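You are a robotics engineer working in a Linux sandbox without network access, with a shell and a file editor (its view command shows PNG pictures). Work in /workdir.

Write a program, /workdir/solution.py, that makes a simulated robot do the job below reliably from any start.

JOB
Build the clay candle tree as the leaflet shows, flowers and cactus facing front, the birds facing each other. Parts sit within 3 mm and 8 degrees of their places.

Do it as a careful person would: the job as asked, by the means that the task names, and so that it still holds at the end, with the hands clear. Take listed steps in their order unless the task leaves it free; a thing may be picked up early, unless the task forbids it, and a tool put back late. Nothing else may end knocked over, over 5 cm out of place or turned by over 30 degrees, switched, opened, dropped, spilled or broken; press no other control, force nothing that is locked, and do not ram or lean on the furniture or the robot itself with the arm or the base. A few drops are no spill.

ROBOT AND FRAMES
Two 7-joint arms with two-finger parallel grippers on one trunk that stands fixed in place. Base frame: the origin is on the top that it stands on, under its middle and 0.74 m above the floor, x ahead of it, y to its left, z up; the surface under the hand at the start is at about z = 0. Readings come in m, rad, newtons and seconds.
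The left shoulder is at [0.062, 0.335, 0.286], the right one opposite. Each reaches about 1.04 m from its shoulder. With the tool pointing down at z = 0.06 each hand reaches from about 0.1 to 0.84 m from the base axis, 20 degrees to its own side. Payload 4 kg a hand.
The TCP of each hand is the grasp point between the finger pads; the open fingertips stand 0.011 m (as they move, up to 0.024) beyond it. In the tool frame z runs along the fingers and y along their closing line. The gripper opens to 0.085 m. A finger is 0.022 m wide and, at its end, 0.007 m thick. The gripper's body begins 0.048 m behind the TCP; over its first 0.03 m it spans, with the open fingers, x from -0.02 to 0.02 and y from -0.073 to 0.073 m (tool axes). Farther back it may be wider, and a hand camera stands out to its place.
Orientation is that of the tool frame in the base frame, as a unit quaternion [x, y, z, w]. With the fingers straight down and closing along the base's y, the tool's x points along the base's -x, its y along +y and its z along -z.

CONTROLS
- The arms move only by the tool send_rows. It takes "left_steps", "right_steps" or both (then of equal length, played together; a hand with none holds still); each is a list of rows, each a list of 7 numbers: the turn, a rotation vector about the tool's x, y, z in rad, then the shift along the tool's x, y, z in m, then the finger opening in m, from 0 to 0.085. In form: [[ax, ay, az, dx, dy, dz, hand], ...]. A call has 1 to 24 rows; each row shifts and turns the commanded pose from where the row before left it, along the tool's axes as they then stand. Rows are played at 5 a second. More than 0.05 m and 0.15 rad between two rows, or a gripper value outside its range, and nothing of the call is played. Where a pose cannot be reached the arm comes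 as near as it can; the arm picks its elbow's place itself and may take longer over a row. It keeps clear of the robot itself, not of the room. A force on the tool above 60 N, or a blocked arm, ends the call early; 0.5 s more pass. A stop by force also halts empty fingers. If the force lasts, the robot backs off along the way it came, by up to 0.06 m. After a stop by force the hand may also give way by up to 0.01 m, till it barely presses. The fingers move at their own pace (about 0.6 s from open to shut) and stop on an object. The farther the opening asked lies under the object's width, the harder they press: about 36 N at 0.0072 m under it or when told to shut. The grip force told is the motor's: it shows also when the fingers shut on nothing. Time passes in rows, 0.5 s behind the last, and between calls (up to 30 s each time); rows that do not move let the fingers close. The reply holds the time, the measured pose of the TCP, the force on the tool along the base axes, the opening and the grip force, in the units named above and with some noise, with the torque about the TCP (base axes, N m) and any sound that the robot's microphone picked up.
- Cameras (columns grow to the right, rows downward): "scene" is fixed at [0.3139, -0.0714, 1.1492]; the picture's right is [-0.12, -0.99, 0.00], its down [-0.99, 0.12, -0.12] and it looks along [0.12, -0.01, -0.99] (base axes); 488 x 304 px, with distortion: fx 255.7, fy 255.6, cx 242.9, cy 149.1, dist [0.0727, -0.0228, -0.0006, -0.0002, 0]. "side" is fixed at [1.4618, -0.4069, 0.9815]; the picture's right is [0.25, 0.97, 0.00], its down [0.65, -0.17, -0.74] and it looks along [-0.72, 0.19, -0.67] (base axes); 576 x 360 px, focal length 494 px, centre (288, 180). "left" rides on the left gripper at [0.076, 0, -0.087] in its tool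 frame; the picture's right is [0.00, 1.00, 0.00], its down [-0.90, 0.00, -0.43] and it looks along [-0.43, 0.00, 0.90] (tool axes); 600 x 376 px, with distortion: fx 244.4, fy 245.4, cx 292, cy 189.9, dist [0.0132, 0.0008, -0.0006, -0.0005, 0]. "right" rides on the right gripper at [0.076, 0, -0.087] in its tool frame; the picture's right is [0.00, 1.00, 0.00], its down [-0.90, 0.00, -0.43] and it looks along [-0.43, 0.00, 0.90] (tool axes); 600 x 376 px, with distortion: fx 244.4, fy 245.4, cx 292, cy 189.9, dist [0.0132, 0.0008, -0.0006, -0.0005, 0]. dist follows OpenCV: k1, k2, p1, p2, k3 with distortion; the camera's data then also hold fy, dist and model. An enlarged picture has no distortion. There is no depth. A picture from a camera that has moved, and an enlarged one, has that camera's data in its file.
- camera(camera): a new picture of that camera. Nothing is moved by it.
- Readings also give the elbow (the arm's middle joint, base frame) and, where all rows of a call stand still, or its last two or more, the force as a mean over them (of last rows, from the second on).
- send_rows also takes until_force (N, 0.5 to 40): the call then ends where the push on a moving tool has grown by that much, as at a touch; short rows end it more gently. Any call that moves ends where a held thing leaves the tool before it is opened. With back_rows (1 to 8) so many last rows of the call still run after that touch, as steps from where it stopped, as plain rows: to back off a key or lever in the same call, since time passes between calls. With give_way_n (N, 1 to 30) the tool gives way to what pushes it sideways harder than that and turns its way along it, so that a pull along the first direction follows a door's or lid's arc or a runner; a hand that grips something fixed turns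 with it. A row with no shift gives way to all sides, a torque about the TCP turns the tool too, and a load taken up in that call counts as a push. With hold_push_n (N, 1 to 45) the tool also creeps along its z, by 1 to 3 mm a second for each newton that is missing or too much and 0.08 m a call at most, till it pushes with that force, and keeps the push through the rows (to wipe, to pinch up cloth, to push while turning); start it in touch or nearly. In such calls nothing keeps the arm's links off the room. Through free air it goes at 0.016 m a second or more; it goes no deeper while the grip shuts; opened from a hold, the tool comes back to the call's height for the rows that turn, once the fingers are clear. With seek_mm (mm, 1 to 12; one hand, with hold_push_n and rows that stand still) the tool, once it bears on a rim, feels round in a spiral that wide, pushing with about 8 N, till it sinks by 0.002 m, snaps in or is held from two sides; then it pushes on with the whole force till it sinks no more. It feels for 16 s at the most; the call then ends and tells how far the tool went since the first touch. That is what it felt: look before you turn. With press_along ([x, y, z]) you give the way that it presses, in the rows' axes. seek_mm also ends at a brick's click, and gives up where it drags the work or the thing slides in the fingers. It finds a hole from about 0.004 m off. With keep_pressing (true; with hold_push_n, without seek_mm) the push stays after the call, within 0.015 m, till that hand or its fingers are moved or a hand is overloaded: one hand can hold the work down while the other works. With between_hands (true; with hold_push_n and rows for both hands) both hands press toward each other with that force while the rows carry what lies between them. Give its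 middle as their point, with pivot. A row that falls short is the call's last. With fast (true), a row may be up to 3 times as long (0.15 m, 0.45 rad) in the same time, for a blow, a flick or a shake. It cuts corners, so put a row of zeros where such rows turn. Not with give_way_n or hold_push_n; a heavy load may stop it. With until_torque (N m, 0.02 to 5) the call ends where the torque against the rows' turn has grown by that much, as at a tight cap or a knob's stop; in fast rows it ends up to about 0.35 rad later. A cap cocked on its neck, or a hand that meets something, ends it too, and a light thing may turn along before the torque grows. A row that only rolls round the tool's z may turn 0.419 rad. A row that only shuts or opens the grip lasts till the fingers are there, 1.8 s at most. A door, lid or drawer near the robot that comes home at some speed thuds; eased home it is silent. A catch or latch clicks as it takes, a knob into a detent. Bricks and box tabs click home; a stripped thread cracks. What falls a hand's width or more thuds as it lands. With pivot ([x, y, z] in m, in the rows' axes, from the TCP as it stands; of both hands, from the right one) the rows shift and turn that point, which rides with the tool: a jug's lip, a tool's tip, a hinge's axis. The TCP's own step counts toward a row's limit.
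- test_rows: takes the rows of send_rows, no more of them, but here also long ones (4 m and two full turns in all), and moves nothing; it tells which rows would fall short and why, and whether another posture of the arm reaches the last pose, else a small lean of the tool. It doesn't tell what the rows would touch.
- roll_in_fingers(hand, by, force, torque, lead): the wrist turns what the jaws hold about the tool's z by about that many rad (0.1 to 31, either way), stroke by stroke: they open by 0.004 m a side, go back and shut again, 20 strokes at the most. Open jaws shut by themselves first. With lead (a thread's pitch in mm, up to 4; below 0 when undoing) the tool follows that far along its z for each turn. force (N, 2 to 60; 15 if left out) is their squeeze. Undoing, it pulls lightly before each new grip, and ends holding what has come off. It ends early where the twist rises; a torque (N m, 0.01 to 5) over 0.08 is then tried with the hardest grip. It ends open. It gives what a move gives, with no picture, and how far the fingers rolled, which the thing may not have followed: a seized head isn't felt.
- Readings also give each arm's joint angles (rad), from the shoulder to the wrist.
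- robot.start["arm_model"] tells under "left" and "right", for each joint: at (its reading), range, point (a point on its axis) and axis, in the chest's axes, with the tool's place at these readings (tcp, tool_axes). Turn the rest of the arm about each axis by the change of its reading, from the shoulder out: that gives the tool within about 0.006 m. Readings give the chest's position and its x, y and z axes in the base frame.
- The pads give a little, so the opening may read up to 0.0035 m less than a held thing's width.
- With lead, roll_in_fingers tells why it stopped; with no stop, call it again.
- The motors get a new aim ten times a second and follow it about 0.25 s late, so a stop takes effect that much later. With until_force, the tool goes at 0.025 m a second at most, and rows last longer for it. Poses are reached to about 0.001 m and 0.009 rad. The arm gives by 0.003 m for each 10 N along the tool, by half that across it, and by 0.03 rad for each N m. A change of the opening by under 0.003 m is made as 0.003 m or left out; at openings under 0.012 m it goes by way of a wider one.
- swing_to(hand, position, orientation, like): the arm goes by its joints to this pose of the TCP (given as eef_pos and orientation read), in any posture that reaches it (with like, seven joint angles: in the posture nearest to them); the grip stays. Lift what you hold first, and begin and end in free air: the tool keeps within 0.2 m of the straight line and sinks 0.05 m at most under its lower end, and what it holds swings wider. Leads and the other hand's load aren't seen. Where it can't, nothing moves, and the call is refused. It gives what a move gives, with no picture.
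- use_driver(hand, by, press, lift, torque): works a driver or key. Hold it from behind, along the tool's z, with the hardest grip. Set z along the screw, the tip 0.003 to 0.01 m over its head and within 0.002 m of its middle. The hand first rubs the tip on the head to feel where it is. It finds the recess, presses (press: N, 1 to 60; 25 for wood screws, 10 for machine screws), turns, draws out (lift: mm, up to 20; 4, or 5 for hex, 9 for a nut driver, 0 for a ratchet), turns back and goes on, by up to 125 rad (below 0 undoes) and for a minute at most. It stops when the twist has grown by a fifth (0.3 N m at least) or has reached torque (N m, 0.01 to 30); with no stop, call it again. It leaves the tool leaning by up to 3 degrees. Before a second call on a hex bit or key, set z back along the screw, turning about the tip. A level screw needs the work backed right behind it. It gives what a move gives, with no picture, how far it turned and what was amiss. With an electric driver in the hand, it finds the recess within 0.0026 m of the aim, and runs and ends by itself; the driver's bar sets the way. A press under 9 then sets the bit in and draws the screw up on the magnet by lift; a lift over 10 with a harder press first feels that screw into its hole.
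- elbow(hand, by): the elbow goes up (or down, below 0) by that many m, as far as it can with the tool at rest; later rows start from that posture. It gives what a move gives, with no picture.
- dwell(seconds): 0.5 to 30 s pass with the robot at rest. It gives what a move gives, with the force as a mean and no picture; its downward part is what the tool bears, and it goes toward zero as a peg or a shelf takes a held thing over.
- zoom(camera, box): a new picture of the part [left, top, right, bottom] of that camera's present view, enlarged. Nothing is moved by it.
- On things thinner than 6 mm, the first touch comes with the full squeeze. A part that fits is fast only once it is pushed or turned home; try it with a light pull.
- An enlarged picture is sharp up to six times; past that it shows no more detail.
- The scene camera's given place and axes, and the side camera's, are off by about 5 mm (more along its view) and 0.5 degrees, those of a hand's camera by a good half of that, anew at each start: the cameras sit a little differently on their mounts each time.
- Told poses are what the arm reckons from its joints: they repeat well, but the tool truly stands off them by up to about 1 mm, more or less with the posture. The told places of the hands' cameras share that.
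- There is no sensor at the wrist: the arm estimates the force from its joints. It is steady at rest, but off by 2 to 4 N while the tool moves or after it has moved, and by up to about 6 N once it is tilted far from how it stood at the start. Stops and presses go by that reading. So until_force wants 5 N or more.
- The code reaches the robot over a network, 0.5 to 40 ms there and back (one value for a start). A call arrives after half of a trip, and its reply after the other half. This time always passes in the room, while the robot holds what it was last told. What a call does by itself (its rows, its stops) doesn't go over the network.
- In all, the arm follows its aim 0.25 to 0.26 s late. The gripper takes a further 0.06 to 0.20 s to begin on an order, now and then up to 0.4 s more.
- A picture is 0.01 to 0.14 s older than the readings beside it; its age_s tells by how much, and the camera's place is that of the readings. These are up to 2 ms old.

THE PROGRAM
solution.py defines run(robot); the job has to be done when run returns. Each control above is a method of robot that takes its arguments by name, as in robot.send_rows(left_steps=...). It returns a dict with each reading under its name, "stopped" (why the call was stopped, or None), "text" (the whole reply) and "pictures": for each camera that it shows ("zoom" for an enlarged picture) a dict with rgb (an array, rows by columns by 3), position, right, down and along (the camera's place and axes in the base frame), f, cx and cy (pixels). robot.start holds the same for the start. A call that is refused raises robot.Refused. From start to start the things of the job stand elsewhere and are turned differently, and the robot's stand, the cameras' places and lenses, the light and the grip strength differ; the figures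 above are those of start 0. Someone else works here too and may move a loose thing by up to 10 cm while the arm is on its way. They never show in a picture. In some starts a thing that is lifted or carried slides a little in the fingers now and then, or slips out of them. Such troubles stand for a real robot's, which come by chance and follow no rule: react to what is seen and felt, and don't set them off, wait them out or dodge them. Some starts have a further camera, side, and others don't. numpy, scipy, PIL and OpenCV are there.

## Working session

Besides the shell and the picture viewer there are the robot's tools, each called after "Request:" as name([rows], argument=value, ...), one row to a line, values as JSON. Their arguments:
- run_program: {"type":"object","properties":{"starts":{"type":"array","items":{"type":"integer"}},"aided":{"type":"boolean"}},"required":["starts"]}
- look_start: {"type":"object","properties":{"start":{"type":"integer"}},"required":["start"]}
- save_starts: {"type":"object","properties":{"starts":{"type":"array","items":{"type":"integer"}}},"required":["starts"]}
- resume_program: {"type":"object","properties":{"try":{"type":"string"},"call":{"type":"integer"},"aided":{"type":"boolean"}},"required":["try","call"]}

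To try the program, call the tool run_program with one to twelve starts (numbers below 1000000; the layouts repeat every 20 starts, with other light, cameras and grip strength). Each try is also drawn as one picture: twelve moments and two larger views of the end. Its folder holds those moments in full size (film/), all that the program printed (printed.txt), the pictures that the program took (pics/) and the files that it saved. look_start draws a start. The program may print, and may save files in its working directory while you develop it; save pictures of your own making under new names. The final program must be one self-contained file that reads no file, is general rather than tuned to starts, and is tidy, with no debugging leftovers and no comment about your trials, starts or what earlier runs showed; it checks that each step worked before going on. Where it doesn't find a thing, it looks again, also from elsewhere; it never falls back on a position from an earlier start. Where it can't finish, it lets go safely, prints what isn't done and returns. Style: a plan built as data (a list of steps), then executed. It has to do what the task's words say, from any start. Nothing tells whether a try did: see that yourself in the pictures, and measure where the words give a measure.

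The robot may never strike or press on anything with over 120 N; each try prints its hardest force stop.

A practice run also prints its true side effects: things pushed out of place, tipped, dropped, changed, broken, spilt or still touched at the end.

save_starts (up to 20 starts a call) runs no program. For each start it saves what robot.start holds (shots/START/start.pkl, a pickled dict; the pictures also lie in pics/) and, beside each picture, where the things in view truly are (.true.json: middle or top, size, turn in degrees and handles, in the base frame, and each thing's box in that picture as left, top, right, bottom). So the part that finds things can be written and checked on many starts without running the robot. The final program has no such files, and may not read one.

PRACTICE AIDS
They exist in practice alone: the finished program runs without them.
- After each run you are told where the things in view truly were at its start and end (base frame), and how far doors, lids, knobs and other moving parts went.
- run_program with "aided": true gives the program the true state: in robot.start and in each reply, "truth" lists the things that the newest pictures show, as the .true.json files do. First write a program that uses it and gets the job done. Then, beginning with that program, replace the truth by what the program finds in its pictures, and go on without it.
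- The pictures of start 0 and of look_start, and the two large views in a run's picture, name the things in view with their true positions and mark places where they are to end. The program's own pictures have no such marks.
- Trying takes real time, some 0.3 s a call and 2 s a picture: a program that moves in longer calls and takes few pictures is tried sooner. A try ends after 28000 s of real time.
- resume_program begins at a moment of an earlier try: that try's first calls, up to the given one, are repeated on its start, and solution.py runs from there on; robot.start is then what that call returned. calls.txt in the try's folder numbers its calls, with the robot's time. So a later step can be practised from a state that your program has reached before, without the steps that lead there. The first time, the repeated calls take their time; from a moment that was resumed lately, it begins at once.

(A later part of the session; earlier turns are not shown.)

```bash
cd /workdir && cat src/85_survey.py
```

```text
# ---------------------------------------------------------------- finding and measuring things

CHANCE_FIT, GOOD_FIT, PLAIN_FIT, LEAST_LIKENESS = 0.3, 0.45, 0.6, 0.25
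MOST_TURN, MOST_SWAY = 5 * DEG, 1.8 * MM
MOUNT_PLAY = freedom(np.eye(4), (3, 3, 4), (0.4, 0.4, 0.4))


def standing_play(shift, turn, lean=0.1):
    return freedom(np.eye(4), (shift, shift, 0.3), (lean, lean, turn))


def resting_play(kind, frame):
    if lean_of(frame) < UPRIGHT:
        return standing_play(4, 10 * kind.has_front)
    return standing_play(4, 12, 0.7)


def level_with(tool):
    """The tool's turn as it would be without its lean."""
    return pointing_down(np.arctan2(tool[1, 1], tool[0, 1]), 0)


class Surveyor:
    """Keeps the knowledge of the world true with the hands' cameras."""

    def __init__(self, body):
        self.body, self.world, self.arms = body, body.world, body.arms

    def inspect(self, camera):
        """Takes a wide look, and closer ones at all that is coloured and not yet well known."""
        view = self.body.wide(camera)
        if not self.world.built:
            self.world.find_furniture(view)
        self.world.notice(view)
        spots = self.world.unexplained(view)
        for _ in range(3):
            if not len(spots) or self.world.complete():
                break
            pixels = view.project(spots)
            together = (np.abs(pixels[:, None] - pixels) < view.size / 8).all(2)
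            chosen = together[together.sum(1).argmax()]
            self.world.notice(self.body.enlarged(camera, spots[chosen], 3))
            spots = spots[~chosen]
        return view

    def explore(self, point, distance, arms, *aim):
        """Inspects a place from a new side; the result is the wide view, if an arm got there."""
        arm = self.body.look_at(point, distance, arms, *aim)
        return arm and self.inspect(arm.side)

    def search(self, kind, near=(), count=1):
        """Looks round, from ever new places, till so many loose parts of this kind are known."""
        sweep = [apply(self.world.table, (x, y, 0)) for y in (-0.15, 0.1) for x in (0, 0.35, -0.35)]
        places, followed = [(point, 0.42) for point in [*near, *sweep]], [UP]
        while len(self.world.loose(kind)) < count:
            if not places or len(followed) > 10:
                self.world.upset = True
                raise Setback(f"no {kind.name} is to be seen")
            view = self.explore(*places.pop(0), self.arms)
            for spot in self.world.unexplained(view, [kind.colour])[:2] if view else []:
                if np.linalg.norm(followed - spot, axis=1).min() > 0.08:
                    followed.append(spot)
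                    places.insert(0, (spot, 0.28))

    def look_for_missed(self):
        """Looks over the parts that are in doubt on the tree, and for those that have gone astray."""
        self.review()
        while self.world.missed:
            part = self.world.missed.pop()
            place = part.middle() * (1, 1, 0)
            self.search(part.kind, [place, place], self.world.unbuilt(part.kind))

    def calibrate(self, arm):
        """Learns how an arm's camera sits from its finger pads and from several views of the foot."""
        self.search(FOOT)
        foot = max(self.world.loose(FOOT), key=lambda part: part.worth)
        foot_views, pad_views, openings = [], [], []
        for distance, tilt, aside in ((0.36, 10, -0.55), (0.36, 10, 0.55), (0.3, 35, 0)):
            if self.explore(foot.middle() - UP * 0.03, distance, [arm], tilt, aside):
                foot_views.append(self.body.enlarged(arm.side, foot.points()))
                pad_views.append(self.body.enlarged(arm.side, corners_of(arm.hand()[:2])))
                openings.append(arm.opening / MM)
                pad_views[-1].frame, pad_views[-1].robot = arm.mount, hand_solids(openings[-1])[2:]
        if len(foot_views) < 2:
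            raise Setback("the foot cannot be looked at")
        first = refine(pad_views, pads(np.mean(openings), BLACK), np.eye(4), FIXED, (), (6, 3, 1.5, 1),
                       MOUNT_PLAY)
        if first.agreement < GOOD_FIT:
            first = Fit(None, 0, 0, np.eye(4), MOUNT_PLAY)
        views, frame = [view.moved(first.mount) for view in foot_views], foot.pose
        for reaches in ((14, 7, 3), (7, 3, 1.5, 1)):
            fit = refine(views, FOOT.solids, flattened(frame), standing_play(12, 3),
                         self.world.around(foot), reaches, first.mount_free)
            frame = keyed_turn([view.moved(fit.mount) for view in views], FOOT, fit.pose)
        if fit.agreement < GOOD_FIT:
            foot.worth = 0
            raise Setback("the foot could not be measured")
        foot.pose, foot.worth = fit.pose, 1
        arm.mount, arm.calibrated = arm.mount @ first.mount @ fit.mount, True

    def get_ready(self):
        """Learns the furniture, the cameras' mounts and the foot."""
        if self.world.unexplored > LOOSE_HEIGHT:
            for camera in ("scene", "left", "right"):
                self.world.find_furniture(self.body.wide(camera, self.body.robot.start["pictures"][camera]))
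            self.explore(apply(self.world.table, (0, 0.1, 0)), 0.5, self.arms)
            self.world.find_furniture(self.body.wide("scene"))
            self.world.unexplored = LOOSE_HEIGHT
        for arm in sorted(self.arms, key=lambda arm: gap_between(arm.tool, self.world.table)[0]):
            if not arm.calibrated:
                self.calibrate(arm)
        foot = max(self.world.loose(FOOT), key=lambda part: part.worth)
        foot.base = self.world.built["foot"] = foot

    def measure(self, part, views, play, reaches=(4, 2, 1), borne=()):
        """Fits a part, with those `borne` by it, to the views, and tells whether that went well."""
        solids = part.kind.solids + [s for other in borne for s in turned(other.solids(), inverse(part.pose))]
        fit = refine(views, solids, part.pose, play, self.world.around(part, *borne), reaches)
        if fit.agreement > GOOD_FIT:
            self.world.move(part, fit.pose)
        return fit.agreement > GOOD_FIT

    def measure_foot(self, views, *play):
        """Measures the foot with what is on its pins or, if that does not show, the tree as a whole."""
        foot = self.world.built["foot"]
        self.world.move(foot, flattened(foot.pose))
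        whole = [part for part in self.world.built.values() if part is not foot]
        on_pins = [part for part in whole if part.base is foot and part.step.place[2] == DISC_TOP]
        return any(self.measure(foot, views, *play, borne=borne) for borne in (on_pins, whole))

    def measure_seated(self, part, views, play, reaches=(4, 2, 1)):
        """Measures a built part, which may be off its seat by `play` (mm, lean and turn in degrees)."""
        shift, lean, turn = play
        self.world.reseat(part)
        free = freedom(part.pose, [shift] * 3, (lean, lean, turn * part.kind.has_front))
        return self.measure(part, views, free, reaches)

    def measure_tree(self, views, base):
        """Measures the foot and then, one by one, the parts from there up to `base`."""
        if base.kind is not FOOT:
            self.measure_tree(views, base.base)
            self.measure_seated(base, views, (0.3, 0.3, 1.5))
        elif not self.measure_foot(views, standing_play(2, 0.5)):
            self.world.tree_astray = True
            raise Setback("the tree is not where it was")

    def find_tree(self):
        foot = self.world.built["foot"]
        arm = self.body.look_at(foot.middle() - UP * 0.05, 0.45, [arm for arm in self.arms if not arm.load])
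        if arm:
            self.world.follow_tree(self.body.wide(arm.side))
            view = self.body.enlarged(arm.side, foot.points(), 2)
            self.world.tree_astray = not self.measure_foot([view], standing_play(12, 4), (14, 7, 3, 1.5))
        if self.world.tree_astray:
            raise Setback("the tree is not to be found")

    def relocate(self, arm, part):
        """Measures a part from close by, before it is taken. If it fits poorly, it may have fallen."""
        kind = part.kind
        self.world.notice(self.body.wide(arm.side))
        if part in self.world.parts and part.kind is kind:
            view = self.body.enlarged(arm.side, part.points(), 4)
            frames = [part.pose] + (self.world.other_rests(view, part) if self.world.upset else [])
            fits = [refine([view], kind.solids, frame, resting_play(kind, frame), self.world.around(part),
                           (6, 3, 1.5)) for frame in frames]
            fit = max(fits, key=lambda fit: (fit.agreement - CHANCE_FIT) * fit.length)
            if fit.agreement > (GOOD_FIT if self.world.upset else PLAIN_FIT):
                part.pose = kind.nearest_alike(fit.pose, part.pose)
                if len(kind.keys) and part.upright():
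                    part.pose = keyed_turn([view], kind, part.pose)
                    self.measure(part, [view], standing_play(1, 3), (1, 0.7))
                part.worth = FULL_WORTH
                return
            self.world.upset = True
        if part.kind is kind:
            self.world.miss(part)
        raise Setback(f"the {kind.name} is not where it was")

    def note_load(self, arm, part):
        """Measures how a part sits between the fingers that have just closed on it, if it does."""
        view = self.body.enlarged(arm.side, part.points())
        play = (freedom(level_with(arm.tool), (0.3, 1.5, 0.3), (0, 0, 8 * bool(part.kind.symmetry)))
                if part.upright() else freedom(np.eye(4), (2, 2, 1), (4, 4, 8)))
        fits = self.measure(part, [view], play, (3, 1.5, 0.8))
        arm.in_hand, arm.as_taken = inverse(arm.tool) @ part.pose, (view, arm.tool, part.pose)
        return fits

    def check_load(self, arm):
        """Follows how the held part has slid in the fingers, and tells whether it could."""
        part, (before, tool, frame) = arm.load, arm.as_taken
        centre = apply(frame, UP * apply(inverse(frame), tool[:3, 3])[2])
        free = np.r_[freedom(level_with(tool), (1.2, 0.4, 4), (0.7, 4, 0)),
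                     freedom(frame, (0, 0, 0), (0, 0, 7 * bool(part.kind.symmetry)))]
        now = self.body.enlarged(arm.side, part.points())
        twist, alike = slide_between(before, now, turned(part.kind.solids, frame), centre, free)
        if alike > LEAST_LIKENESS:
            arm.in_hand = inverse(tool) @ nudged(pose(centre), twist) @ shifted(frame, -centre)
            part.pose = arm.tool @ arm.in_hand
        return alike > LEAST_LIKENESS

    def past_load(self, arm, points):
        """An enlarged picture in which the held part counts as a piece of the robot."""
        view = self.body.enlarged(arm.side, points)
        view.robot += arm.carried()
        return view

    def bough_yields(self, arm):
        """Whether the load presses the long bough down, which has some play on the rod."""
        bough, place = self.world.built["long bough"], arm.load.pose[:3, 3]
        borne = self.world.borne_by(bough)
        view = self.past_load(arm, bough.points()[np.linalg.norm(bough.points() - place, axis=1) < 0.09])
        solids = turned([s for part in [bough] + borne for s in part.solids()], inverse(bough.pose))
        fit = refine([view], solids, bough.pose, freedom(bough.pose, [0.3] * 3, (0.5, 3, 0.7)),
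                     self.world.around(bough, *borne), (8, 4, 2, 1))
        sunk = place[2] - apply(fit.pose @ inverse(bough.pose), place)[2]
        return fit.agreement < GOOD_FIT or sunk > 3.5 * MM

    def judge(self, part, view):
        """Lifts the doubt on a built part as far as a view shows it on its seat."""
        if self.measure_seated(part, [view], (0.6, 1.5, 5), (4, 2, 1.2)):
            sway = gap_between(part.pose, self.world.straightening(part) @ part.pose)[0]
            askew = part.kind not in BOUGHS and abs(self.world.off_turn(part)) > MOST_TURN
            part.state = min(part.state, CROOKED if askew or sway > MOST_SWAY else RIGHT)

    def review(self):
        """Looks at the built parts in doubt from several sides, till each is seen to sit right.

        Those that are never seen on their seats count as missed.
        """
        built = list(self.world.built.values())
        parts = [part for part in built if part.state == DOUBTFUL]
        for tilt in (35, 25, 15, 5):
            parts = [part for part in parts if part.state != RIGHT]
            if not parts:
                return
            middle = np.concatenate([part.points() for part in parts]).mean(0)
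            arm = self.body.look_at(middle, 0.3, self.arms, tilt)
            if arm:
                view = self.body.enlarged(arm.side, np.concatenate([part.points() for part in built]))
                self.measure_tree([view], self.world.built["foot"])
                for bough in [part for part in built if part.kind in BOUGHS and part not in parts]:
                    self.measure_seated(bough, [view], (0.3, 0.3, 1.5))
                for part in parts:
                    close = len(parts) < 5 and part.kind not in BOUGHS
                    self.judge(part, self.body.enlarged(arm.side, part.points(), 4) if close else view)
        for part in parts:
            if part.state == DOUBTFUL and part in self.world.parts:
                self.world.upset = True
                self.world.miss(part)
```

```bash
cd /workdir && cat src/60_world.py
```

```text
# ---------------------------------------------------------------- what stands where

LEAST_SCORE, SURE_SCORE, GOOD_WORTH, FULL_WORTH = 0.55, 0.72, 0.5, 0.6
BLIND = np.eye(UNKNOWN + 1)[UNKNOWN]
SMALL_KINDS = [kind for kind in KIT if kind not in (FOOT, *BOUGHS)]
RIGHT, CROOKED, DOUBTFUL = range(3)
Sighting = namedtuple("Sighting", "kind match worth")


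class Part:
    """A part that has been found. `worth` rates its best sighting.

    Once it is built in by `step`, `base` is what bears it and `state` how it was seen to sit.
    """

    def __init__(self, kind, frame, worth):
        self.kind, self.pose, self.worth = kind, frame, worth
        self.base = self.step = self.state = None

    def solids(self):
        return turned(self.kind.solids, self.pose)

    def points(self):
        return apply(self.pose, self.kind.points)

    def middle(self):
        return apply(self.pose, UP * self.kind.height / 2)

    def upright(self):
        return lean_of(self.pose) < UPRIGHT


class World:
    """The table (its y points to the wall), the leaflet and the parts, as far as seen."""

    CELL, HALF = 0.008, 170

    def __init__(self, arms):
        self.arms, self.parts, self.built = arms, [], {}
        self.table = self.leaflet = None
        self.missed = []  # parts that have gone from the hand or from their place
        self.bumps = []  # clouds of points about where an arm has run into something
        self.upset = False  # whether parts may have fallen over
        self.tree_astray = False
        self.unexplored = 0.25  # up to this height there may be things that are not known yet
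        side = (np.arange(2 * self.HALF) - self.HALF) * self.CELL
        self.ground = grid(side, side, [0])
        self.votes, self.whites = np.zeros((len(self.ground), 3)), []

    def robot(self):
        return MAST + [solid for arm in self.arms for solid in arm.solids()]

    def around(self, *left_out):
        """The leaflet and all parts but these and the held ones, as solids."""
        left_out += tuple(arm.load for arm in self.arms)
        leaflet = [] if self.leaflet is None else turned(LEAFLET, self.leaflet)
        return leaflet + [s for part in self.parts if part not in left_out for s in part.solids()]

    def over_table(self, points, margin=0.0):
        return (np.abs(apply(inverse(self.table), points)[..., :2]) < TABLE_SIZE / 2 - margin).all(-1)

    def table_colour(self, view):
        """The colour of the table top in this view, or None if too little of it shows."""
        spots = view.on_level(pixel_grid(view), 0)
        known = (self.over_table(spots, 0.03) if self.table is not None else
                 (np.abs(spots - self.arms[0].foot * (1, 0, 0))[..., :2] < (0.08, 0.33)).all(-1))
        known &= ~covered(view, view.robot + self.around())
        return np.median(view.rgb[known], 0) if known.sum() > 300 else None

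    def find_furniture(self, view):
        """Adds a wide view to what is known of the table and the leaflet."""
        relative = view.rgb / view.grey
        value = relative.mean(2)
        tint = np.ptp(relative, axis=2) / (value + 0.05)
        told = ~covered(view, view.robot) & ~view.blank()
        top = ramp(tint, 0.16, 0.08) * ramp(value, 1.35, 1.2) * ramp(value, 0.4, 0.55)
        floor = ramp(relative[..., 0] / (relative[..., 2] + 0.01), 1.17, 1.27) * (value > 0.6)
        white = ramp(value, 1.15, 1.3) * ramp(tint, 0.3, 0.2)
        near = np.linalg.norm(self.ground - view.eye, axis=1) < 2.5 * view.eye[2]
        self.votes += view.look_up(np.dstack([top * told, floor * told, told]), self.ground) * near[:, None]
        self.whites.append((view, (2 * white - 1) * told))
        self.fit_table()
        self.fit_leaflet()

    def fit_table(self):
        """The table is the grey oblong under both arms, with floor to be seen before it."""
        side = 2 * self.HALF
        seen = (self.votes[:, :2] / (self.votes[:, 2:] + 0.3)).astype(np.float32)
        feet, best = np.array([arm.foot for arm in self.arms]), -np.inf
        size = np.rint(TABLE_SIZE / self.CELL).astype(int)
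        for angle in np.arange(0, np.pi, DEG / 2):
            turn = yawed(angle)[:2, :2]
            warp = np.c_[turn[::-1], self.HALF - turn[::-1].sum(1) * self.HALF]
            top, floor = cv2.split(cv2.warpAffine(seen.reshape(side, side, 2), warp, (side, side),
                                                  flags=cv2.INTER_LINEAR | cv2.WARP_INVERSE_MAP))
            sums = (cv2.boxFilter(top - 4 * floor, -1, size, normalize=False)
                    + 2 * cv2.boxFilter(floor, -1, size + 12, normalize=False))
            across = feet[:, :2] @ turn
            low, high = across.max(0) - TABLE_SIZE / 2, across.min(0) + TABLE_SIZE / 2
            (x0, y0), (x1, y1) = (np.array([low, high]) / self.CELL + self.HALF).astype(int)
            sums = sums[y0:y1 + 1, x0:x1 + 1]
            if sums.size and sums.max() > best:
                best, (y, x) = sums.max(), np.unravel_index(sums.argmax(), sums.shape)
                centre = (np.array([x + x0, y + y0, self.HALF]) - self.HALF) * self.CELL
                self.table = yawed(angle) @ pose(centre)
        x, y, _ = apply(inverse(self.table), self.ground).T
        beside = (np.abs(x) < TABLE_SIZE[0] / 2) & (np.abs(np.abs(y) - TABLE_SIZE[1] / 2 - 0.08) < 0.08)
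        if seen[beside, 1] @ np.sign(y[beside]) > 0:
            self.table = self.table @ yawed(np.pi)

    def fit_leaflet(self):
        """The leaflet is the white board before the wall that faces the table's front."""
        width, length = LEAFLET_SIZE * MM

        def best_of(places, play):
            across = np.linspace(-1, 1, 12)
            sheet = grid(across * (width / 2 - play), np.linspace(play, length - play, 12), [0])
            beside = grid([-width / 2 - play, width / 2 + play], np.linspace(0, length / 2, 8), [0])
            before = grid(across * width / 2, [-play], [0])
            x, y, z = np.r_[apply(LEAFLET_FACE, np.r_[sheet, beside]), before].T
            signs = np.where(np.arange(len(x)) < len(sheet), 1, -2)
            cos, sin = np.cos(places[:, 2:]), np.sin(places[:, 2:])
            spots = apply(self.table, np.stack(np.broadcast_arrays(
                places[:, :1] + cos * x - sin * y, places[:, 1:2] + sin * x + cos * y, z), -1))
            return places[sum(view.look_up(white, spots) @ signs for view, white in self.whites).argmax()]

        place = best_of(grid(range(-21, 22), range(12), range(-3, 4)) * (0.02, 0.02, 8 * DEG), 0.02)
        for play in (0.01, 0.004):
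            place = best_of(place + grid(*[np.linspace(-play, play, 9)] * 3) * (2.5, 2.5, 12), play)
        self.leaflet = self.table @ pose((*place[:2], 0), UP * place[2])

    def loose(self, kind=None):
        """The parts that are neither built in nor held."""
        held = [arm.load for arm in self.arms]
        return [part for part in self.parts
                if part.base is None and part not in held and kind in (None, part.kind)]

    def unbuilt(self, kind):
        return KIT[kind] - sum(part.kind is kind for part in self.built.values())

    def complete(self):
        return not KIT - Counter(part.kind for part in self.parts if part.worth > GOOD_WORTH)

    def miss(self, part):
        """Strikes off a part that is not where it should be, and all that was built on it."""
        for borne in self.borne_by(part):
            self.miss(borne)
        self.parts = [other for other in self.parts if other is not part]
        self.built = {name: other for name, other in self.built.items() if other is not part}
        self.missed.append(part)

    def borne_by(self, part):
        return [other for other in self.parts if other.base is part and other is not part]

    def seat(self, step):
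        """The pose that a step's part takes on its base, as that stands."""
        return self.built[step.base].pose @ pose(np.multiply(step.place, MM), UP * step.turn * DEG)

    def grown(self, steps):
        """The world as it will be after these steps, without the loose parts."""
        world = copy.copy(self)
        world.built = dict(self.built)
        for step in steps:
            world.built.setdefault(step.name, Part(step.kind, world.seat(step), FULL_WORTH))
        world.parts = list(world.built.values())
        return world

    def build_in(self, part, step):
        part.base, part.step, self.built[step.name] = self.built[step.base], step, part
        part.state = DOUBTFUL
        self.reseat(part)

    def reseat(self, part):
        """Puts a built part exactly on its seat, turned as it is."""
        seat = self.seat(part.step)
        self.move(part, seat @ yawed(yaw_of(inverse(seat) @ part.pose)))

    def off_turn(self, part):
        """By how much a built part is turned on its seat, if it has a front."""
        turn = yaw_of(inverse(self.seat(part.step)) @ part.pose)
        return wrap(turn, 2 * np.pi / part.kind.symmetry) if part.kind.has_front else 0.0

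    def straightening(self, part):
        """The turn about the rod that would bring the bough under a part in line with the foot."""
        bough = part.base
        return bough.pose @ yawed(-self.off_turn(bough) if bough.kind in BOUGHS else 0) @ inverse(bough.pose)

    def doubt_all(self):
        for part in self.built.values():
            part.state = DOUBTFUL if part.step else None

    def move(self, part, frame):
        change = frame @ inverse(part.pose)
        for borne in self.borne_by(part):
            self.move(borne, change @ borne.pose)
        part.pose = frame

    def table_shares(self, view, hidden, grain):
        """The colours on the table, but for where solids hide it or pixels are over `grain` wide.

        Where a part may show against the floor, only colours that the floor lacks are told.
        """
        shares = colour_shares(view.rgb, view.grey)
        spots, tops = (view.on_level(pixel_grid(view), height) for height in (0, 0.05))
        far = np.linalg.norm(spots - view.eye, axis=2) > min(2.2 * view.eye[2], grain * view.focal)
        relative = view.rgb / view.grey
        glaring = (shares[..., [GREEN, PINK]].max(2) > 0.3) | (relative.min(2) < 0.4 * relative.max(2))
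        told = self.over_table(spots, 0.004) | (glaring & self.over_table(tops, -0.03))
        hidden = hidden + [solid for arm in self.arms for solid in arm.carried()]
        shares[far | view.blank() | ~told] = BLIND
        shares[covered(view, view.robot, LOOSE_HEIGHT) | covered(view, hidden)] = BLIND
        return shares

    def unexplained(self, view, colours=HUES):
        """Where this view shows colours that belong to no well-known part."""
        known = self.around(*[part for part in self.parts if part.worth <= GOOD_WORTH])
        shares = self.table_shares(view, known, 6 * MM)
        return view.on_level(np.concatenate([patches(view, shares, colour) for colour in colours]), 0.025)

    def notice(self, view):
        """Brings the loose parts up to date with a view."""
        shares = self.table_shares(view, self.around(*self.loose()), 2.6 * MM)

        def sighting(kind, frame, reach):
            match = likeness(view, shares, kind, frame, reach)
            grain = np.linalg.norm(frame[:3, 3] - view.eye) / view.focal / MM
            return Sighting(kind, match, min(match.score * match.visible ** 0.5 - 0.12 * grain, FULL_WORTH))

        def account_for(part):
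            shares[covered(view, part.solids())] = BLIND

        doubtful = {}
        for part in sorted(self.loose(), key=lambda p: -len(p.kind.points)):
            seen = sighting(part.kind, part.pose, 0.008)
            if seen.match.score < SURE_SCORE and seen.match.visible > 0.6:
                doubtful[part] = seen
                continue
            if seen.worth >= part.worth and seen.match.visible > 0.6:
                part.pose, part.worth = seen.match.pose, seen.worth
            account_for(part)
        for kinds in ([FOOT], [LONG_BOUGH], [SHORT_BOUGH], SMALL_KINDS):
            kinds = [kind for kind in kinds if self.unbuilt(kind)]
            middles = {colour: patches(view, shares, colour) for colour in {kind.colour for kind in kinds}}
            found = [sighting(kind, frame, 0.02 if kind is FOOT else 0.006) for kind in kinds
                     for rest in [np.eye(4)] + kind.falls * self.upset
                     for frame in guesses(view, middles[kind.colour], kind, rest)]
            for seen in sorted(found, key=lambda s: -s.match.score):
                if seen.match.score > LEAST_SCORE and seen.match.visible > 0.6:
                    seen = sighting(seen.kind, seen.match.pose, 0.002)
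                    if seen.match.score > LEAST_SCORE and seen.match.visible > 0.6 and self.admits(seen):
                        account_for(self.enter(seen, doubtful))
            for part in doubtful:
                if part.kind in kinds and doubtful[part].match.score > 0.4:
                    account_for(part)
        self.parts = [part for part in self.parts if part not in doubtful
                      or doubtful[part].match.score > 0.3 or doubtful[part].match.visible < 0.8]

    def other_rests(self, view, part):
        """For each way in which a loose part can rest, the pose that suits a close view of it best."""
        shares = self.table_shares(view, self.around(part), 2.6 * MM)
        middles = patches(view, shares, part.kind.colour)
        matches = [[likeness(view, shares, part.kind, frame, 0.006)
                    for frame in guesses(view, middles, part.kind, rest)]
                   for rest in [np.eye(4)] + part.kind.falls]
        return [max(found, key=lambda match: match.score).pose for found in matches if found]

    def follow_tree(self, view):
        """Moves the tree to where this view shows its foot, if that is plainly another place."""
        foot = self.built["foot"]
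        shares = self.table_shares(view, self.around(foot, *self.built.values()), 2.6 * MM)
        frames = guesses(view, patches(view, shares, BLUE), FOOT, yawed(yaw_of(foot.pose)))
        here, *elsewhere = [likeness(view, shares, FOOT, frame, 0.02) for frame in [foot.pose] + frames]
        best = max([here] + elsewhere, key=lambda match: match.score)
        if best.score > LEAST_SCORE and best.visible > 0.6:
            self.move(foot, best.pose)

    def admits(self, seen):
        """Whether the place of a sighting is not taken by a larger part that is well known."""
        larger = [part.points() for part in self.parts
                  if part.worth > GOOD_WORTH and len(part.kind.points) > 1.6 * len(seen.kind.points)
                  and part.kind not in SMALL_KINDS]
        return all(np.linalg.norm(points - seen.match.pose[:3, 3], axis=1).min() > 0.007 for points in larger)

    def enter(self, seen, doubtful):
        """Takes a sighting for a new part, or for the one that was known in about that place."""
        new = Part(seen.kind, seen.match.pose, seen.worth)
        for old in self.loose():
            large = old.kind is new.kind and new.kind not in SMALL_KINDS
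            if np.linalg.norm(old.middle() - new.middle()) < (1 if large else 0.02):
                gone = old in doubtful and doubtful.pop(old).match.score < seen.match.score - 0.15
                if gone or new.worth >= old.worth:
                    old.kind, old.pose, old.worth = new.kind, new.pose, new.worth
                return old
        self.parts.append(new)
        return new
```

```bash
cd /workdir && cat src/70_paths.py
```

```text
# ---------------------------------------------------------------- finding ways

MAST_POINTS, LEAFLET_POINTS = surface_points(MAST, 6 * MM), surface_points(LEAFLET, 6 * MM)
TRAVEL_ROOM, LINK_ROOM, FINGER_ROOM = 0.022, 0.012, 2.5 * MM
ELBOWS = (0, 0.6, -0.6, 1.1, -1.1)
SCATTER = np.array([0.4, 0.3, 0.4, 0.3, 0.3, 0.3, 0.6])
MOST_TILT, TIP_ROOM, MOST_DETOURS = 76 * DEG, 0.8 * MM, 1500

# Balls that enclose an arm's links: between which two joints, how far along, and the radius.
LINK_BALLS = np.array([(1, 3, share, 0.058) for share in np.linspace(0.42, 0.88, 5)]
                      + [(3, 5, 0, 0.072), (5, 6, 0, 0.06), (5, 6, 0.3, 0.05), (5, 6, 0.55, 0.043)]
                      + [(3, 5, share, 0.055) for share in np.linspace(0.17, 0.85, 5)])
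HAND_BALLS = np.array([(0, 0, -0.01), (0, 0, -0.08), (0.05, 0, -0.13)])


def link_balls(pivots):
    start, end = (pivots[:, LINK_BALLS[:, column].astype(int)] for column in (0, 1))
    return start + (end - start) * LINK_BALLS[:, 2:3]


class Obstacles:
    """A cloud of points, the table and the wall, to measure the room that is left to an arm."""

    def __init__(self, world, points):
        columns = [surface_points(arm.column(GUARD), 6 * MM) for arm in world.arms]
        leaflet = apply(world.leaflet, LEAFLET_POINTS)
        fixed = [MAST_POINTS, leaflet, *columns, *world.bumps]
        self.tree = cKDTree(np.concatenate(fixed + points), balanced_tree=False)
        self.level, self.backward = world.unexplored, world.table[:3, 1]
        self.wall = world.table[:3, 3] @ self.backward + TABLE_SIZE[1] / 2 - 0.02

    @classmethod
    def of(cls, world, arm, other=True):
        """All that this arm and its load can run into, with the other arm as it is or folded away."""
        others = [surface_points(second.links() + second.hand() if other else second.upper_arm(), 10 * MM)
                  for second in world.arms if second is not arm]
        return cls(world, others + [part.points() for part in world.parts if part is not arm.load])

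    def room(self, points, limit):
        near = self.tree.query(points, distance_upper_bound=limit)[0]
        return np.minimum(np.minimum(near, limit), self.wall - points @ self.backward)

    def link_room(self, pivots):
        return (self.room(link_balls(pivots), 0.12) - LINK_BALLS[:, 3]).min(1)

    def cloud_room(self, clouds):
        """The least room around each copy of a cloud. A few points tell which others need asking."""
        cloud = clouds[0]
        codes = np.rint(cloud / 0.03) @ (1, 1e2, 1e4)
        _, firsts, cells = np.unique(codes, return_index=True, return_inverse=True)
        coarse = self.room(clouds[:, firsts], 0.08)
        rooms = np.tile(np.minimum(coarse.min(1, keepdims=True), 0.03), len(cloud))
        unsure = coarse[:, cells] - np.linalg.norm(cloud - cloud[firsts[cells]], axis=1) < rooms
        rooms[unsure] = self.room(clouds[unsure], 0.03)
        return rooms.min(1)

    def rooms(self, arm, postures, cloud):
        """The room around the links, and around, beneath and behind a cloud that moves with the tool."""
        tools, pivots, _ = arm.chain(postures)
        points = cloud @ tools[:, :3, :3].transpose(0, 2, 1) + tools[:, None, :3, 3]
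        upper_arm = np.linalg.norm(points[:, ::5, None] - link_balls(pivots)[:, None, :5], axis=3)
        return np.stack([self.link_room(pivots), self.cloud_room(points),
                         points[..., 2].min(1) - self.level, upper_arm.min((1, 2)) - 0.065], 1)

    def allow(self, arm, postures):
        return (self.rooms(arm, postures, arm.cloud()) > TRAVEL_ROOM).all(1)


def detours(arm, ends):
    """Postures by way of which an arm might get from one end to the other: the likely ones, then any."""
    between = np.linspace(*ends, 5)
    tools = arm.chain(between)[0]
    vias = [arm.solve(pose(UP * rise) @ tools, between) for rise in (0.04, 0.09, 0.16, 0.25, 0.35)]
    vias += [np.where((1, 0, 0, 0, 0, 0, 1), between, folded) for folded in FOLDED]
    vias = np.concatenate(vias + [arm.trail[-6:]])
    vias = vias[np.isfinite(vias[:, 0])]
    yield from vias[np.argsort(effort(vias[:, None], ends).sum(1))]
    chance = np.random.default_rng(len(arm.shunned))
    for _ in range(MOST_DETOURS):
        middle = chance.choice(vias if chance.random() < 0.6 else ends)
        via = middle + chance.normal(size=7) * SCATTER * chance.uniform(0.3, 1.6)
        tool = arm.chain(via[None])[0][0]
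        modest = via[1] > -0.35 and tool[2, 3] < 0.55 and tool[2, 2] < 0
        if modest and arm.slack(via) > 0.1 and bend_of(via) > 0.3:
            yield via


def route(arm, goal, obstacles):
    """Postures to swing through from where the arm stands to `goal`; none if there is no way.

    Paths are grown from both ends till two of them meet.
    """
    cloud, ends = arm.cloud(), np.array([arm.joints, goal])
    end_rooms = np.minimum(obstacles.rooms(arm, ends, cloud), TRAVEL_ROOM)
    end_places = arm.chain(ends)[0][:, :3, 3]

    def free(postures):
        """Near the two ends, which may be tight, less room is asked for."""
        away = np.linalg.norm(arm.chain(postures)[0][:, None, :3, 3] - end_places, axis=2)
        asked = (end_rooms - 0.15 * np.abs(end_rooms) - MM + 0.12 * away[..., None]).min(1)
        return (obstacles.rooms(arm, postures, cloud) > np.minimum(asked, TRAVEL_ROOM)).all(1)

    def share_free(one, other):
        postures = np.linspace(one, other, 6 + int(np.abs(other - one) @ (60, 60, 35, 45, 25, 30, 12)))
        for first in range(0, len(postures), 12):
            passed = free(postures[first:first + 12])
            if not passed.all():
                return 0.8 * max(first + passed.argmin() - 1, 0) / len(postures)
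        return 1

    def grow(paths, target):
        path = paths[effort(np.array([path[-1] for path in paths]), target).argmin()]
        share = share_free(path[-1], target)
        if share * effort(path[-1], target) > 0.05 or share == 1:
            path = [*path, path[-1] + share * (target - path[-1])]
            paths.append(path)
        return path, share == 1

    def tautened(path):
        """Leaves out the corners of a path, or pulls them in, as far as it stays free."""
        for share in (1, 1, 0.5, 0.5, 1):
            for n in range(len(path) - 2, 0, -1):
                corner = path[n] + share * ((path[n - 1] + path[n + 1]) / 2 - path[n])
                if share_free(corner, path[n - 1]) == 1 and share_free(corner, path[n + 1]) == 1:
                    path[n:n + 1] = [corner] * (share < 1)
        return path

    if share_free(*ends) == 1:
        return [goal]
    trees = [[[end]] for end in ends]
    for number, target in enumerate(detours(arm, ends)):
        if free(target[None])[0]:
            one = grow(trees[number % 2], target)[0]
            other, met = grow(trees[1 - number % 2], one[-1])
            if met:
                path = tautened(one + other[-2::-1])
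                return path[-2::-1] if number % 2 else path[1:]
    return []


def pointing_down(direction, tilt):
    """The tool's turn when it closes along `direction` and leans to its camera's side by `tilt`."""
    return yawed(direction - np.pi / 2) @ pose(turn=(0, np.pi, 0)) @ pose(turn=(0, -tilt, 0))


# The tool's pose in a part's frame. Holds with one key are the same to the part's symmetry.
Hold = namedtuple("Hold", "key tool width cost")

# The hand comes from `top`, where the arm has `posture`, down to `porch` and from there to `tool`.
Way = namedtuple("Way", "arm hold tool porch top posture cost")


@functools.cache
def holds_of(kind, grip=0):
    """The holds on a part that stands upright."""
    holds, (low, width, directions) = [], kind.grips[grip]
    for direction, tilt in itertools.product(directions, range(-50, 61, 10)):
        turn = pointing_down(direction * DEG, tilt * DEG)
        past_axis = (14 - 11 * abs(np.sin(tilt * DEG))) / np.cos(tilt * DEG)
        place = UP * (low + 14) + turn[:3, 2] * (past_axis - fingertip(width))
        key = (tilt, direction % (360 // kind.symmetry) if kind.symmetry else 0)
        cost = (tilt / 22) ** 2 + 0.3 * (tilt < 0) + 0.8 * (kind.symmetry == 2 and direction % 90 > 0)
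        holds.append(Hold(key, shifted(turn, place * MM), width, cost))
    return holds


def rests_in(kind, tool, width):
    """The poses in which a hand can leave a part on the table from this hold, by rising risk.

    It may be left leaning a little or just above the table or, failing that, lying.
    """
    hinge, hand, rests = unit(np.cross(UP, tool[:3, 2])), hand_points(width, 3.5), []
    for lean in [*np.linspace(0, 1.5 * kind.steady, 7), *{lean_of(fall) for fall in kind.falls}]:
        rest = pose(turn=hinge * lean)
        rest = raised(rest, -apply(rest, kind.points)[:, 2].min())
        drop = max(TIP_ROOM - (apply(rest @ tool, hand)[:, 2] + 0.03 * np.minimum(hand[:, 2], 0)).min(), 0)
        slant = np.arccos(np.clip(-(rest @ tool)[2, 2], -1, 1))
        risk = (drop / (3 * MM)) ** 2 + ((lean / kind.steady) ** 2 if lean < UPRIGHT else 10 * lean)
        if drop < 6 * MM and slant < MOST_TILT:
            rests.append((risk + (slant / MOST_TILT) ** 8, raised(rest, drop)))
    return sorted(rests, key=lambda rest: rest[0])


def side_holds(kind, frame):
    """The holds on a part that has fallen over, in lists by how upright it can be left from them."""
    axis, surface, choices = frame[:3, 2], cKDTree(apply(frame, kind.points)), {}
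    for waist in kind.waists:
        place = apply(frame, np.multiply(waist.place, MM))
        angles = ALL_ROUND[::2] if axis[2] < -0.95 else waist.angles
        for angle, tilt in grid(angles, [0] if angles is LENGTHWISE else range(-45, 56, 5)) * DEG:
            turn = pointing_down(np.arctan2(axis[1], axis[0]) + angle, tilt)
            aside = turn[:3, 0] * np.sign(turn[:3, 0] @ axis) * waist.shift
            tool = shifted(turn, place + (aside - turn[:3, 2] * fingertip(waist.width)) * MM)
            if surface.query(place + turn[:3, 1] * waist.width / 2 * MM)[0] > 5 * MM:
                continue
            bite = (apply(tool, pad_corners(waist.width))[:, 2].min() - TIP_ROOM) / np.cos(tilt)
            tool = inverse(frame) @ tool @ pose(UP * min(bite, 6 * MM))
            for risk, rest in rests_in(kind, tool, waist.width)[:1] if bite > 1.5 * MM else []:
                cost = 2 * risk + (tilt / 0.7) ** 2 + (max(6 - bite / MM, 0) / 2.5) ** 2
                rank = round(lean_of(rest), 2) if lean_of(rest) > UPRIGHT else risk > 2
                choices.setdefault(rank, []).append(Hold(None, tool, waist.width, cost))
    return [choices[rank] for rank in sorted(choices)]


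def bare_holds(kind, frame):
    """Holds from all sides on a part that has fallen over, which only serve to move it as it lies."""
    points, holds = apply(frame, kind.points), []
    for direction, tilt in grid(ALL_ROUND, (-65, -58, -50, -40, -25, 0, 25, 40, 48)) * DEG:
        tool = shifted(pointing_down(np.arctan2(*frame[1::-1, 2]) + direction, tilt), points.mean(0))
        x, y, z = apply(inverse(tool), points).T / MM
        x, y = (values[(np.abs(x) < 11) & (z < 4)] for values in (x, y))
        width = 2 * round(np.ptp(y) / 2)
        square = all(np.abs(x[np.abs(y - side) < 1.2]).min() < 3 for side in (y.min(), y.max()))
        tool = tool @ pose(np.array([0, (y.min() + y.max()) / 2, -fingertip(width)]) * MM)
        bite = min((apply(tool, pad_corners(width))[:, 2].min() - TIP_ROOM) / np.cos(tilt), 8 * MM)
        if square and 12 < width < 70 and bite > 3 * MM:
            holds.append(Hold(None, inverse(frame) @ tool @ pose(UP * bite), width, (tilt / 0.7) ** 2))
    return holds


def holds_now(arm, turns, widths):
    """The hold that an arm has on its load, in these turns (degrees) of it and let go to these widths."""
    tool = inverse(arm.in_hand)
    return [Hold(None, yawed(turn * DEG) @ tool, width, 0) for turn in turns for width in widths]


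class Site:
    """A part in some pose, and the ways in which a hand can get to it there and away again.

    The hand comes straight down, or down beside the part by `sidestep` and then in sideways.
    """

    def __init__(self, world, part, frame, holds, arms, depth=0.0, sidestep=0.0, elbows=ELBOWS):
        self.frame, self.holds, self.depth, self.sidestep = frame, holds, depth, sidestep
        self.rooms, self.ways = {}, []
        if not holds:
            return
        self.own = apply(frame, part.kind.points)
        self.tools = frame @ np.array([hold.tool for hold in holds])
        backward = unit((0.01 * self.tools[:, :3, 0] - self.tools[:, :3, 2]) * (1, 1, 0))
        self.porches = np.array([*map(shifted, self.tools, sidestep * (backward + UP / 4))])
        self.tops = raised(self.porches, max(depth + 0.025, np.ptp(self.own[:, 2]) + 0.02))
        self.pad_level = min(apply(tool, pad_corners(hold.width))[:, 2].min()
                             for tool, hold in zip(self.tools, holds))
        others = np.concatenate([other.points() for other in world.parts if other is not part])
        points = np.r_[self.own, others]
        beneath = (points[:, 2] < self.pad_level - 0.3 * MM) & self.close_by(points)
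        self.obstacles = Obstacles(world, [points[~beneath]])
        self.beside = Obstacles(world, [others]) if sidestep else None
        for arm in arms:
            waiting = np.flatnonzero(-self.tools[:, 2, 2] > np.cos(MOST_TILT + 0.1))
            for elbow in elbows:
                waiting = self.try_reaching(arm, waiting, elbow)

    def close_by(self, points):
        return np.linalg.norm(points[:, :2] - self.own[:, :2].mean(0), axis=1) < 0.06

    def try_reaching(self, arm, waiting, elbow):
        """Notes the ways that work with this elbow and returns the holds that are still without."""
        if not len(waiting):
            return waiting
        low = arm.reach(self.tools[waiting], elbow)
        numbers, low = waiting[np.isfinite(low[:, 0])], low[np.isfinite(low[:, 0])]
        if not len(numbers):
            return waiting
        high = arm.solve(self.tops[numbers], low)
        good = effort(low, high) < 1.2
        for postures in (low, np.where(good[:, None], high, low)):
            good &= self.obstacles.link_room(arm.chain(postures)[1]) > LINK_ROOM
        if good.any():
            self.ways += [Way(arm, self.holds[n], self.tools[n], self.porches[n], self.tops[n], posture,
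                              self.holds[n].cost / 2 + strain)
                          for n, posture, strain in zip(numbers[good], high[good], arm.strain(high[good]))]
        return np.setdiff1d(waiting, numbers[good])

    def room(self, way):
        """The least room that the opened hand has on its way, and the part if it goes sideways."""
        if id(way.hold) not in self.rooms:
            hand = apply(way.tool, hand_points(way.hold.width + OPENING_PLAY, 3.5))
            floor = np.maximum((self.pad_level - 2 * MM) * self.close_by(hand), 0.5 * MM)
            room = 0.008 if (hand[:, 2] > floor).all() else 0
            for one, other in ((way.tool, way.porch), (way.porch, way.top)):
                count = 1 + int(np.ceil(gap_between(one, other)[0] / 0.008))
                for shift in np.linspace(one[:3, 3], other[:3, 3], count) - way.tool[:3, 3]:
                    if room > FINGER_ROOM:
                        room = self.obstacles.room(hand + shift, room).min()
                    if room > FINGER_ROOM and self.beside and shift.any():
                        room = self.beside.room(self.own + shift, room).min()
            self.rooms[id(way.hold)] = room
        return self.rooms[id(way.hold)]

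    def tightness(self, way):
        """How poorly a way suits for lack of room, of a clear view on the part, or of a way up."""
        room = self.room(way)
        if room <= FINGER_ROOM:
            return np.inf
        eye = apply(way.tool, way.arm.mount[:3, 3])
        sight = np.linspace(eye, self.frame[:3, 3], 16)[:10] + UP * self.depth
        hidden = self.obstacles.room(sight, 0.007).min() < 0.007
        hand = apply(way.top, hand_points(way.hold.width, 8))
        roofed = self.obstacles.room(hand + UP * [[[0.04]], [[0.08]], [[0.14]]], 0.008).min() < 0.008
        return (max(0.0065 - room, 0) / 0.002) ** 2 + 3 * hidden + 2 * roofed


def best_ways(*sites):
    """One way for each site in turn, all with the same arm and hold; or None."""
    options = [(0.0, ())]
    for site in sites:
        alike = {}
        for way in site.ways:
            alike.setdefault((way.arm, way.hold.key), []).append(way)
        options = [(cost + way.cost + 0.4 * effort(ways[-1].posture if ways else way.arm.joints, way.posture),
                    ways + (way,))
                   for cost, ways in options
                   for way in (alike.get((ways[0].arm, ways[0].hold.key), []) if ways else site.ways)]
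    least, best = np.inf, None
    for cost, ways in sorted(options, key=lambda option: option[0]):
        for site, way in zip(sites[::-1], ways[::-1]):
            cost += site.tightness(way) if cost < least else 0
        if cost < least:
            least, best = cost, ways
    return best


def stands_for(world, arm, rest):
    """Poses in which the load could rest like this on a free part of the table, the handiest first."""
    part, tool = arm.load, inverse(arm.in_hand)
    clouds = [other.points() for other in world.loose() + world.grown(PLAN).parts]
    standing = Obstacles(world, clouds).tree.data
    taken = cKDTree(standing[standing[:, 2] < 0.25, :2])
    spots = np.array([world.table @ pose((x, y, 0), UP * turn) for x, y, turn in
                      grid(np.arange(-12, 13) * 0.05, np.arange(-6, 7) * 0.05, np.arange(18) * 20 * DEG)])
    hand = apply(rest @ tool, hand_points(arm.width, 8)[::10])
    points, hands = (cloud @ spots[:, :3, :3].transpose(0, 2, 1) + spots[:, None, :3, 3]
                     for cloud in (apply(rest, part.kind.points[::25]), hand[hand[:, 2] < 2 * LOOSE_HEIGHT]))
    rooms, hand_rooms = (np.minimum(taken.query(cloud[..., :2], distance_upper_bound=0.08)[0].min(1), 0.08)
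                         for cloud in (points, hands))
    away = np.linalg.norm(spots[:, :3, 3] - world.built["foot"].pose[:3, 3], axis=1)
    free = (rooms > 0.03) & world.over_table(points, 0.04).all(1)
    frames, costs = spots[free] @ rest, (5 * away - 25 * rooms + 3 * (hand_rooms < 0.012))[free]
    postures = arm.reach(frames @ tool)
    costs = costs + 0.4 * effort(postures, arm.joints) + arm.strain(np.nan_to_num(postures))
    costs += np.random.default_rng(0).random(len(costs))
    return frames[np.argsort(costs)[:np.isfinite(costs).sum()]]
```

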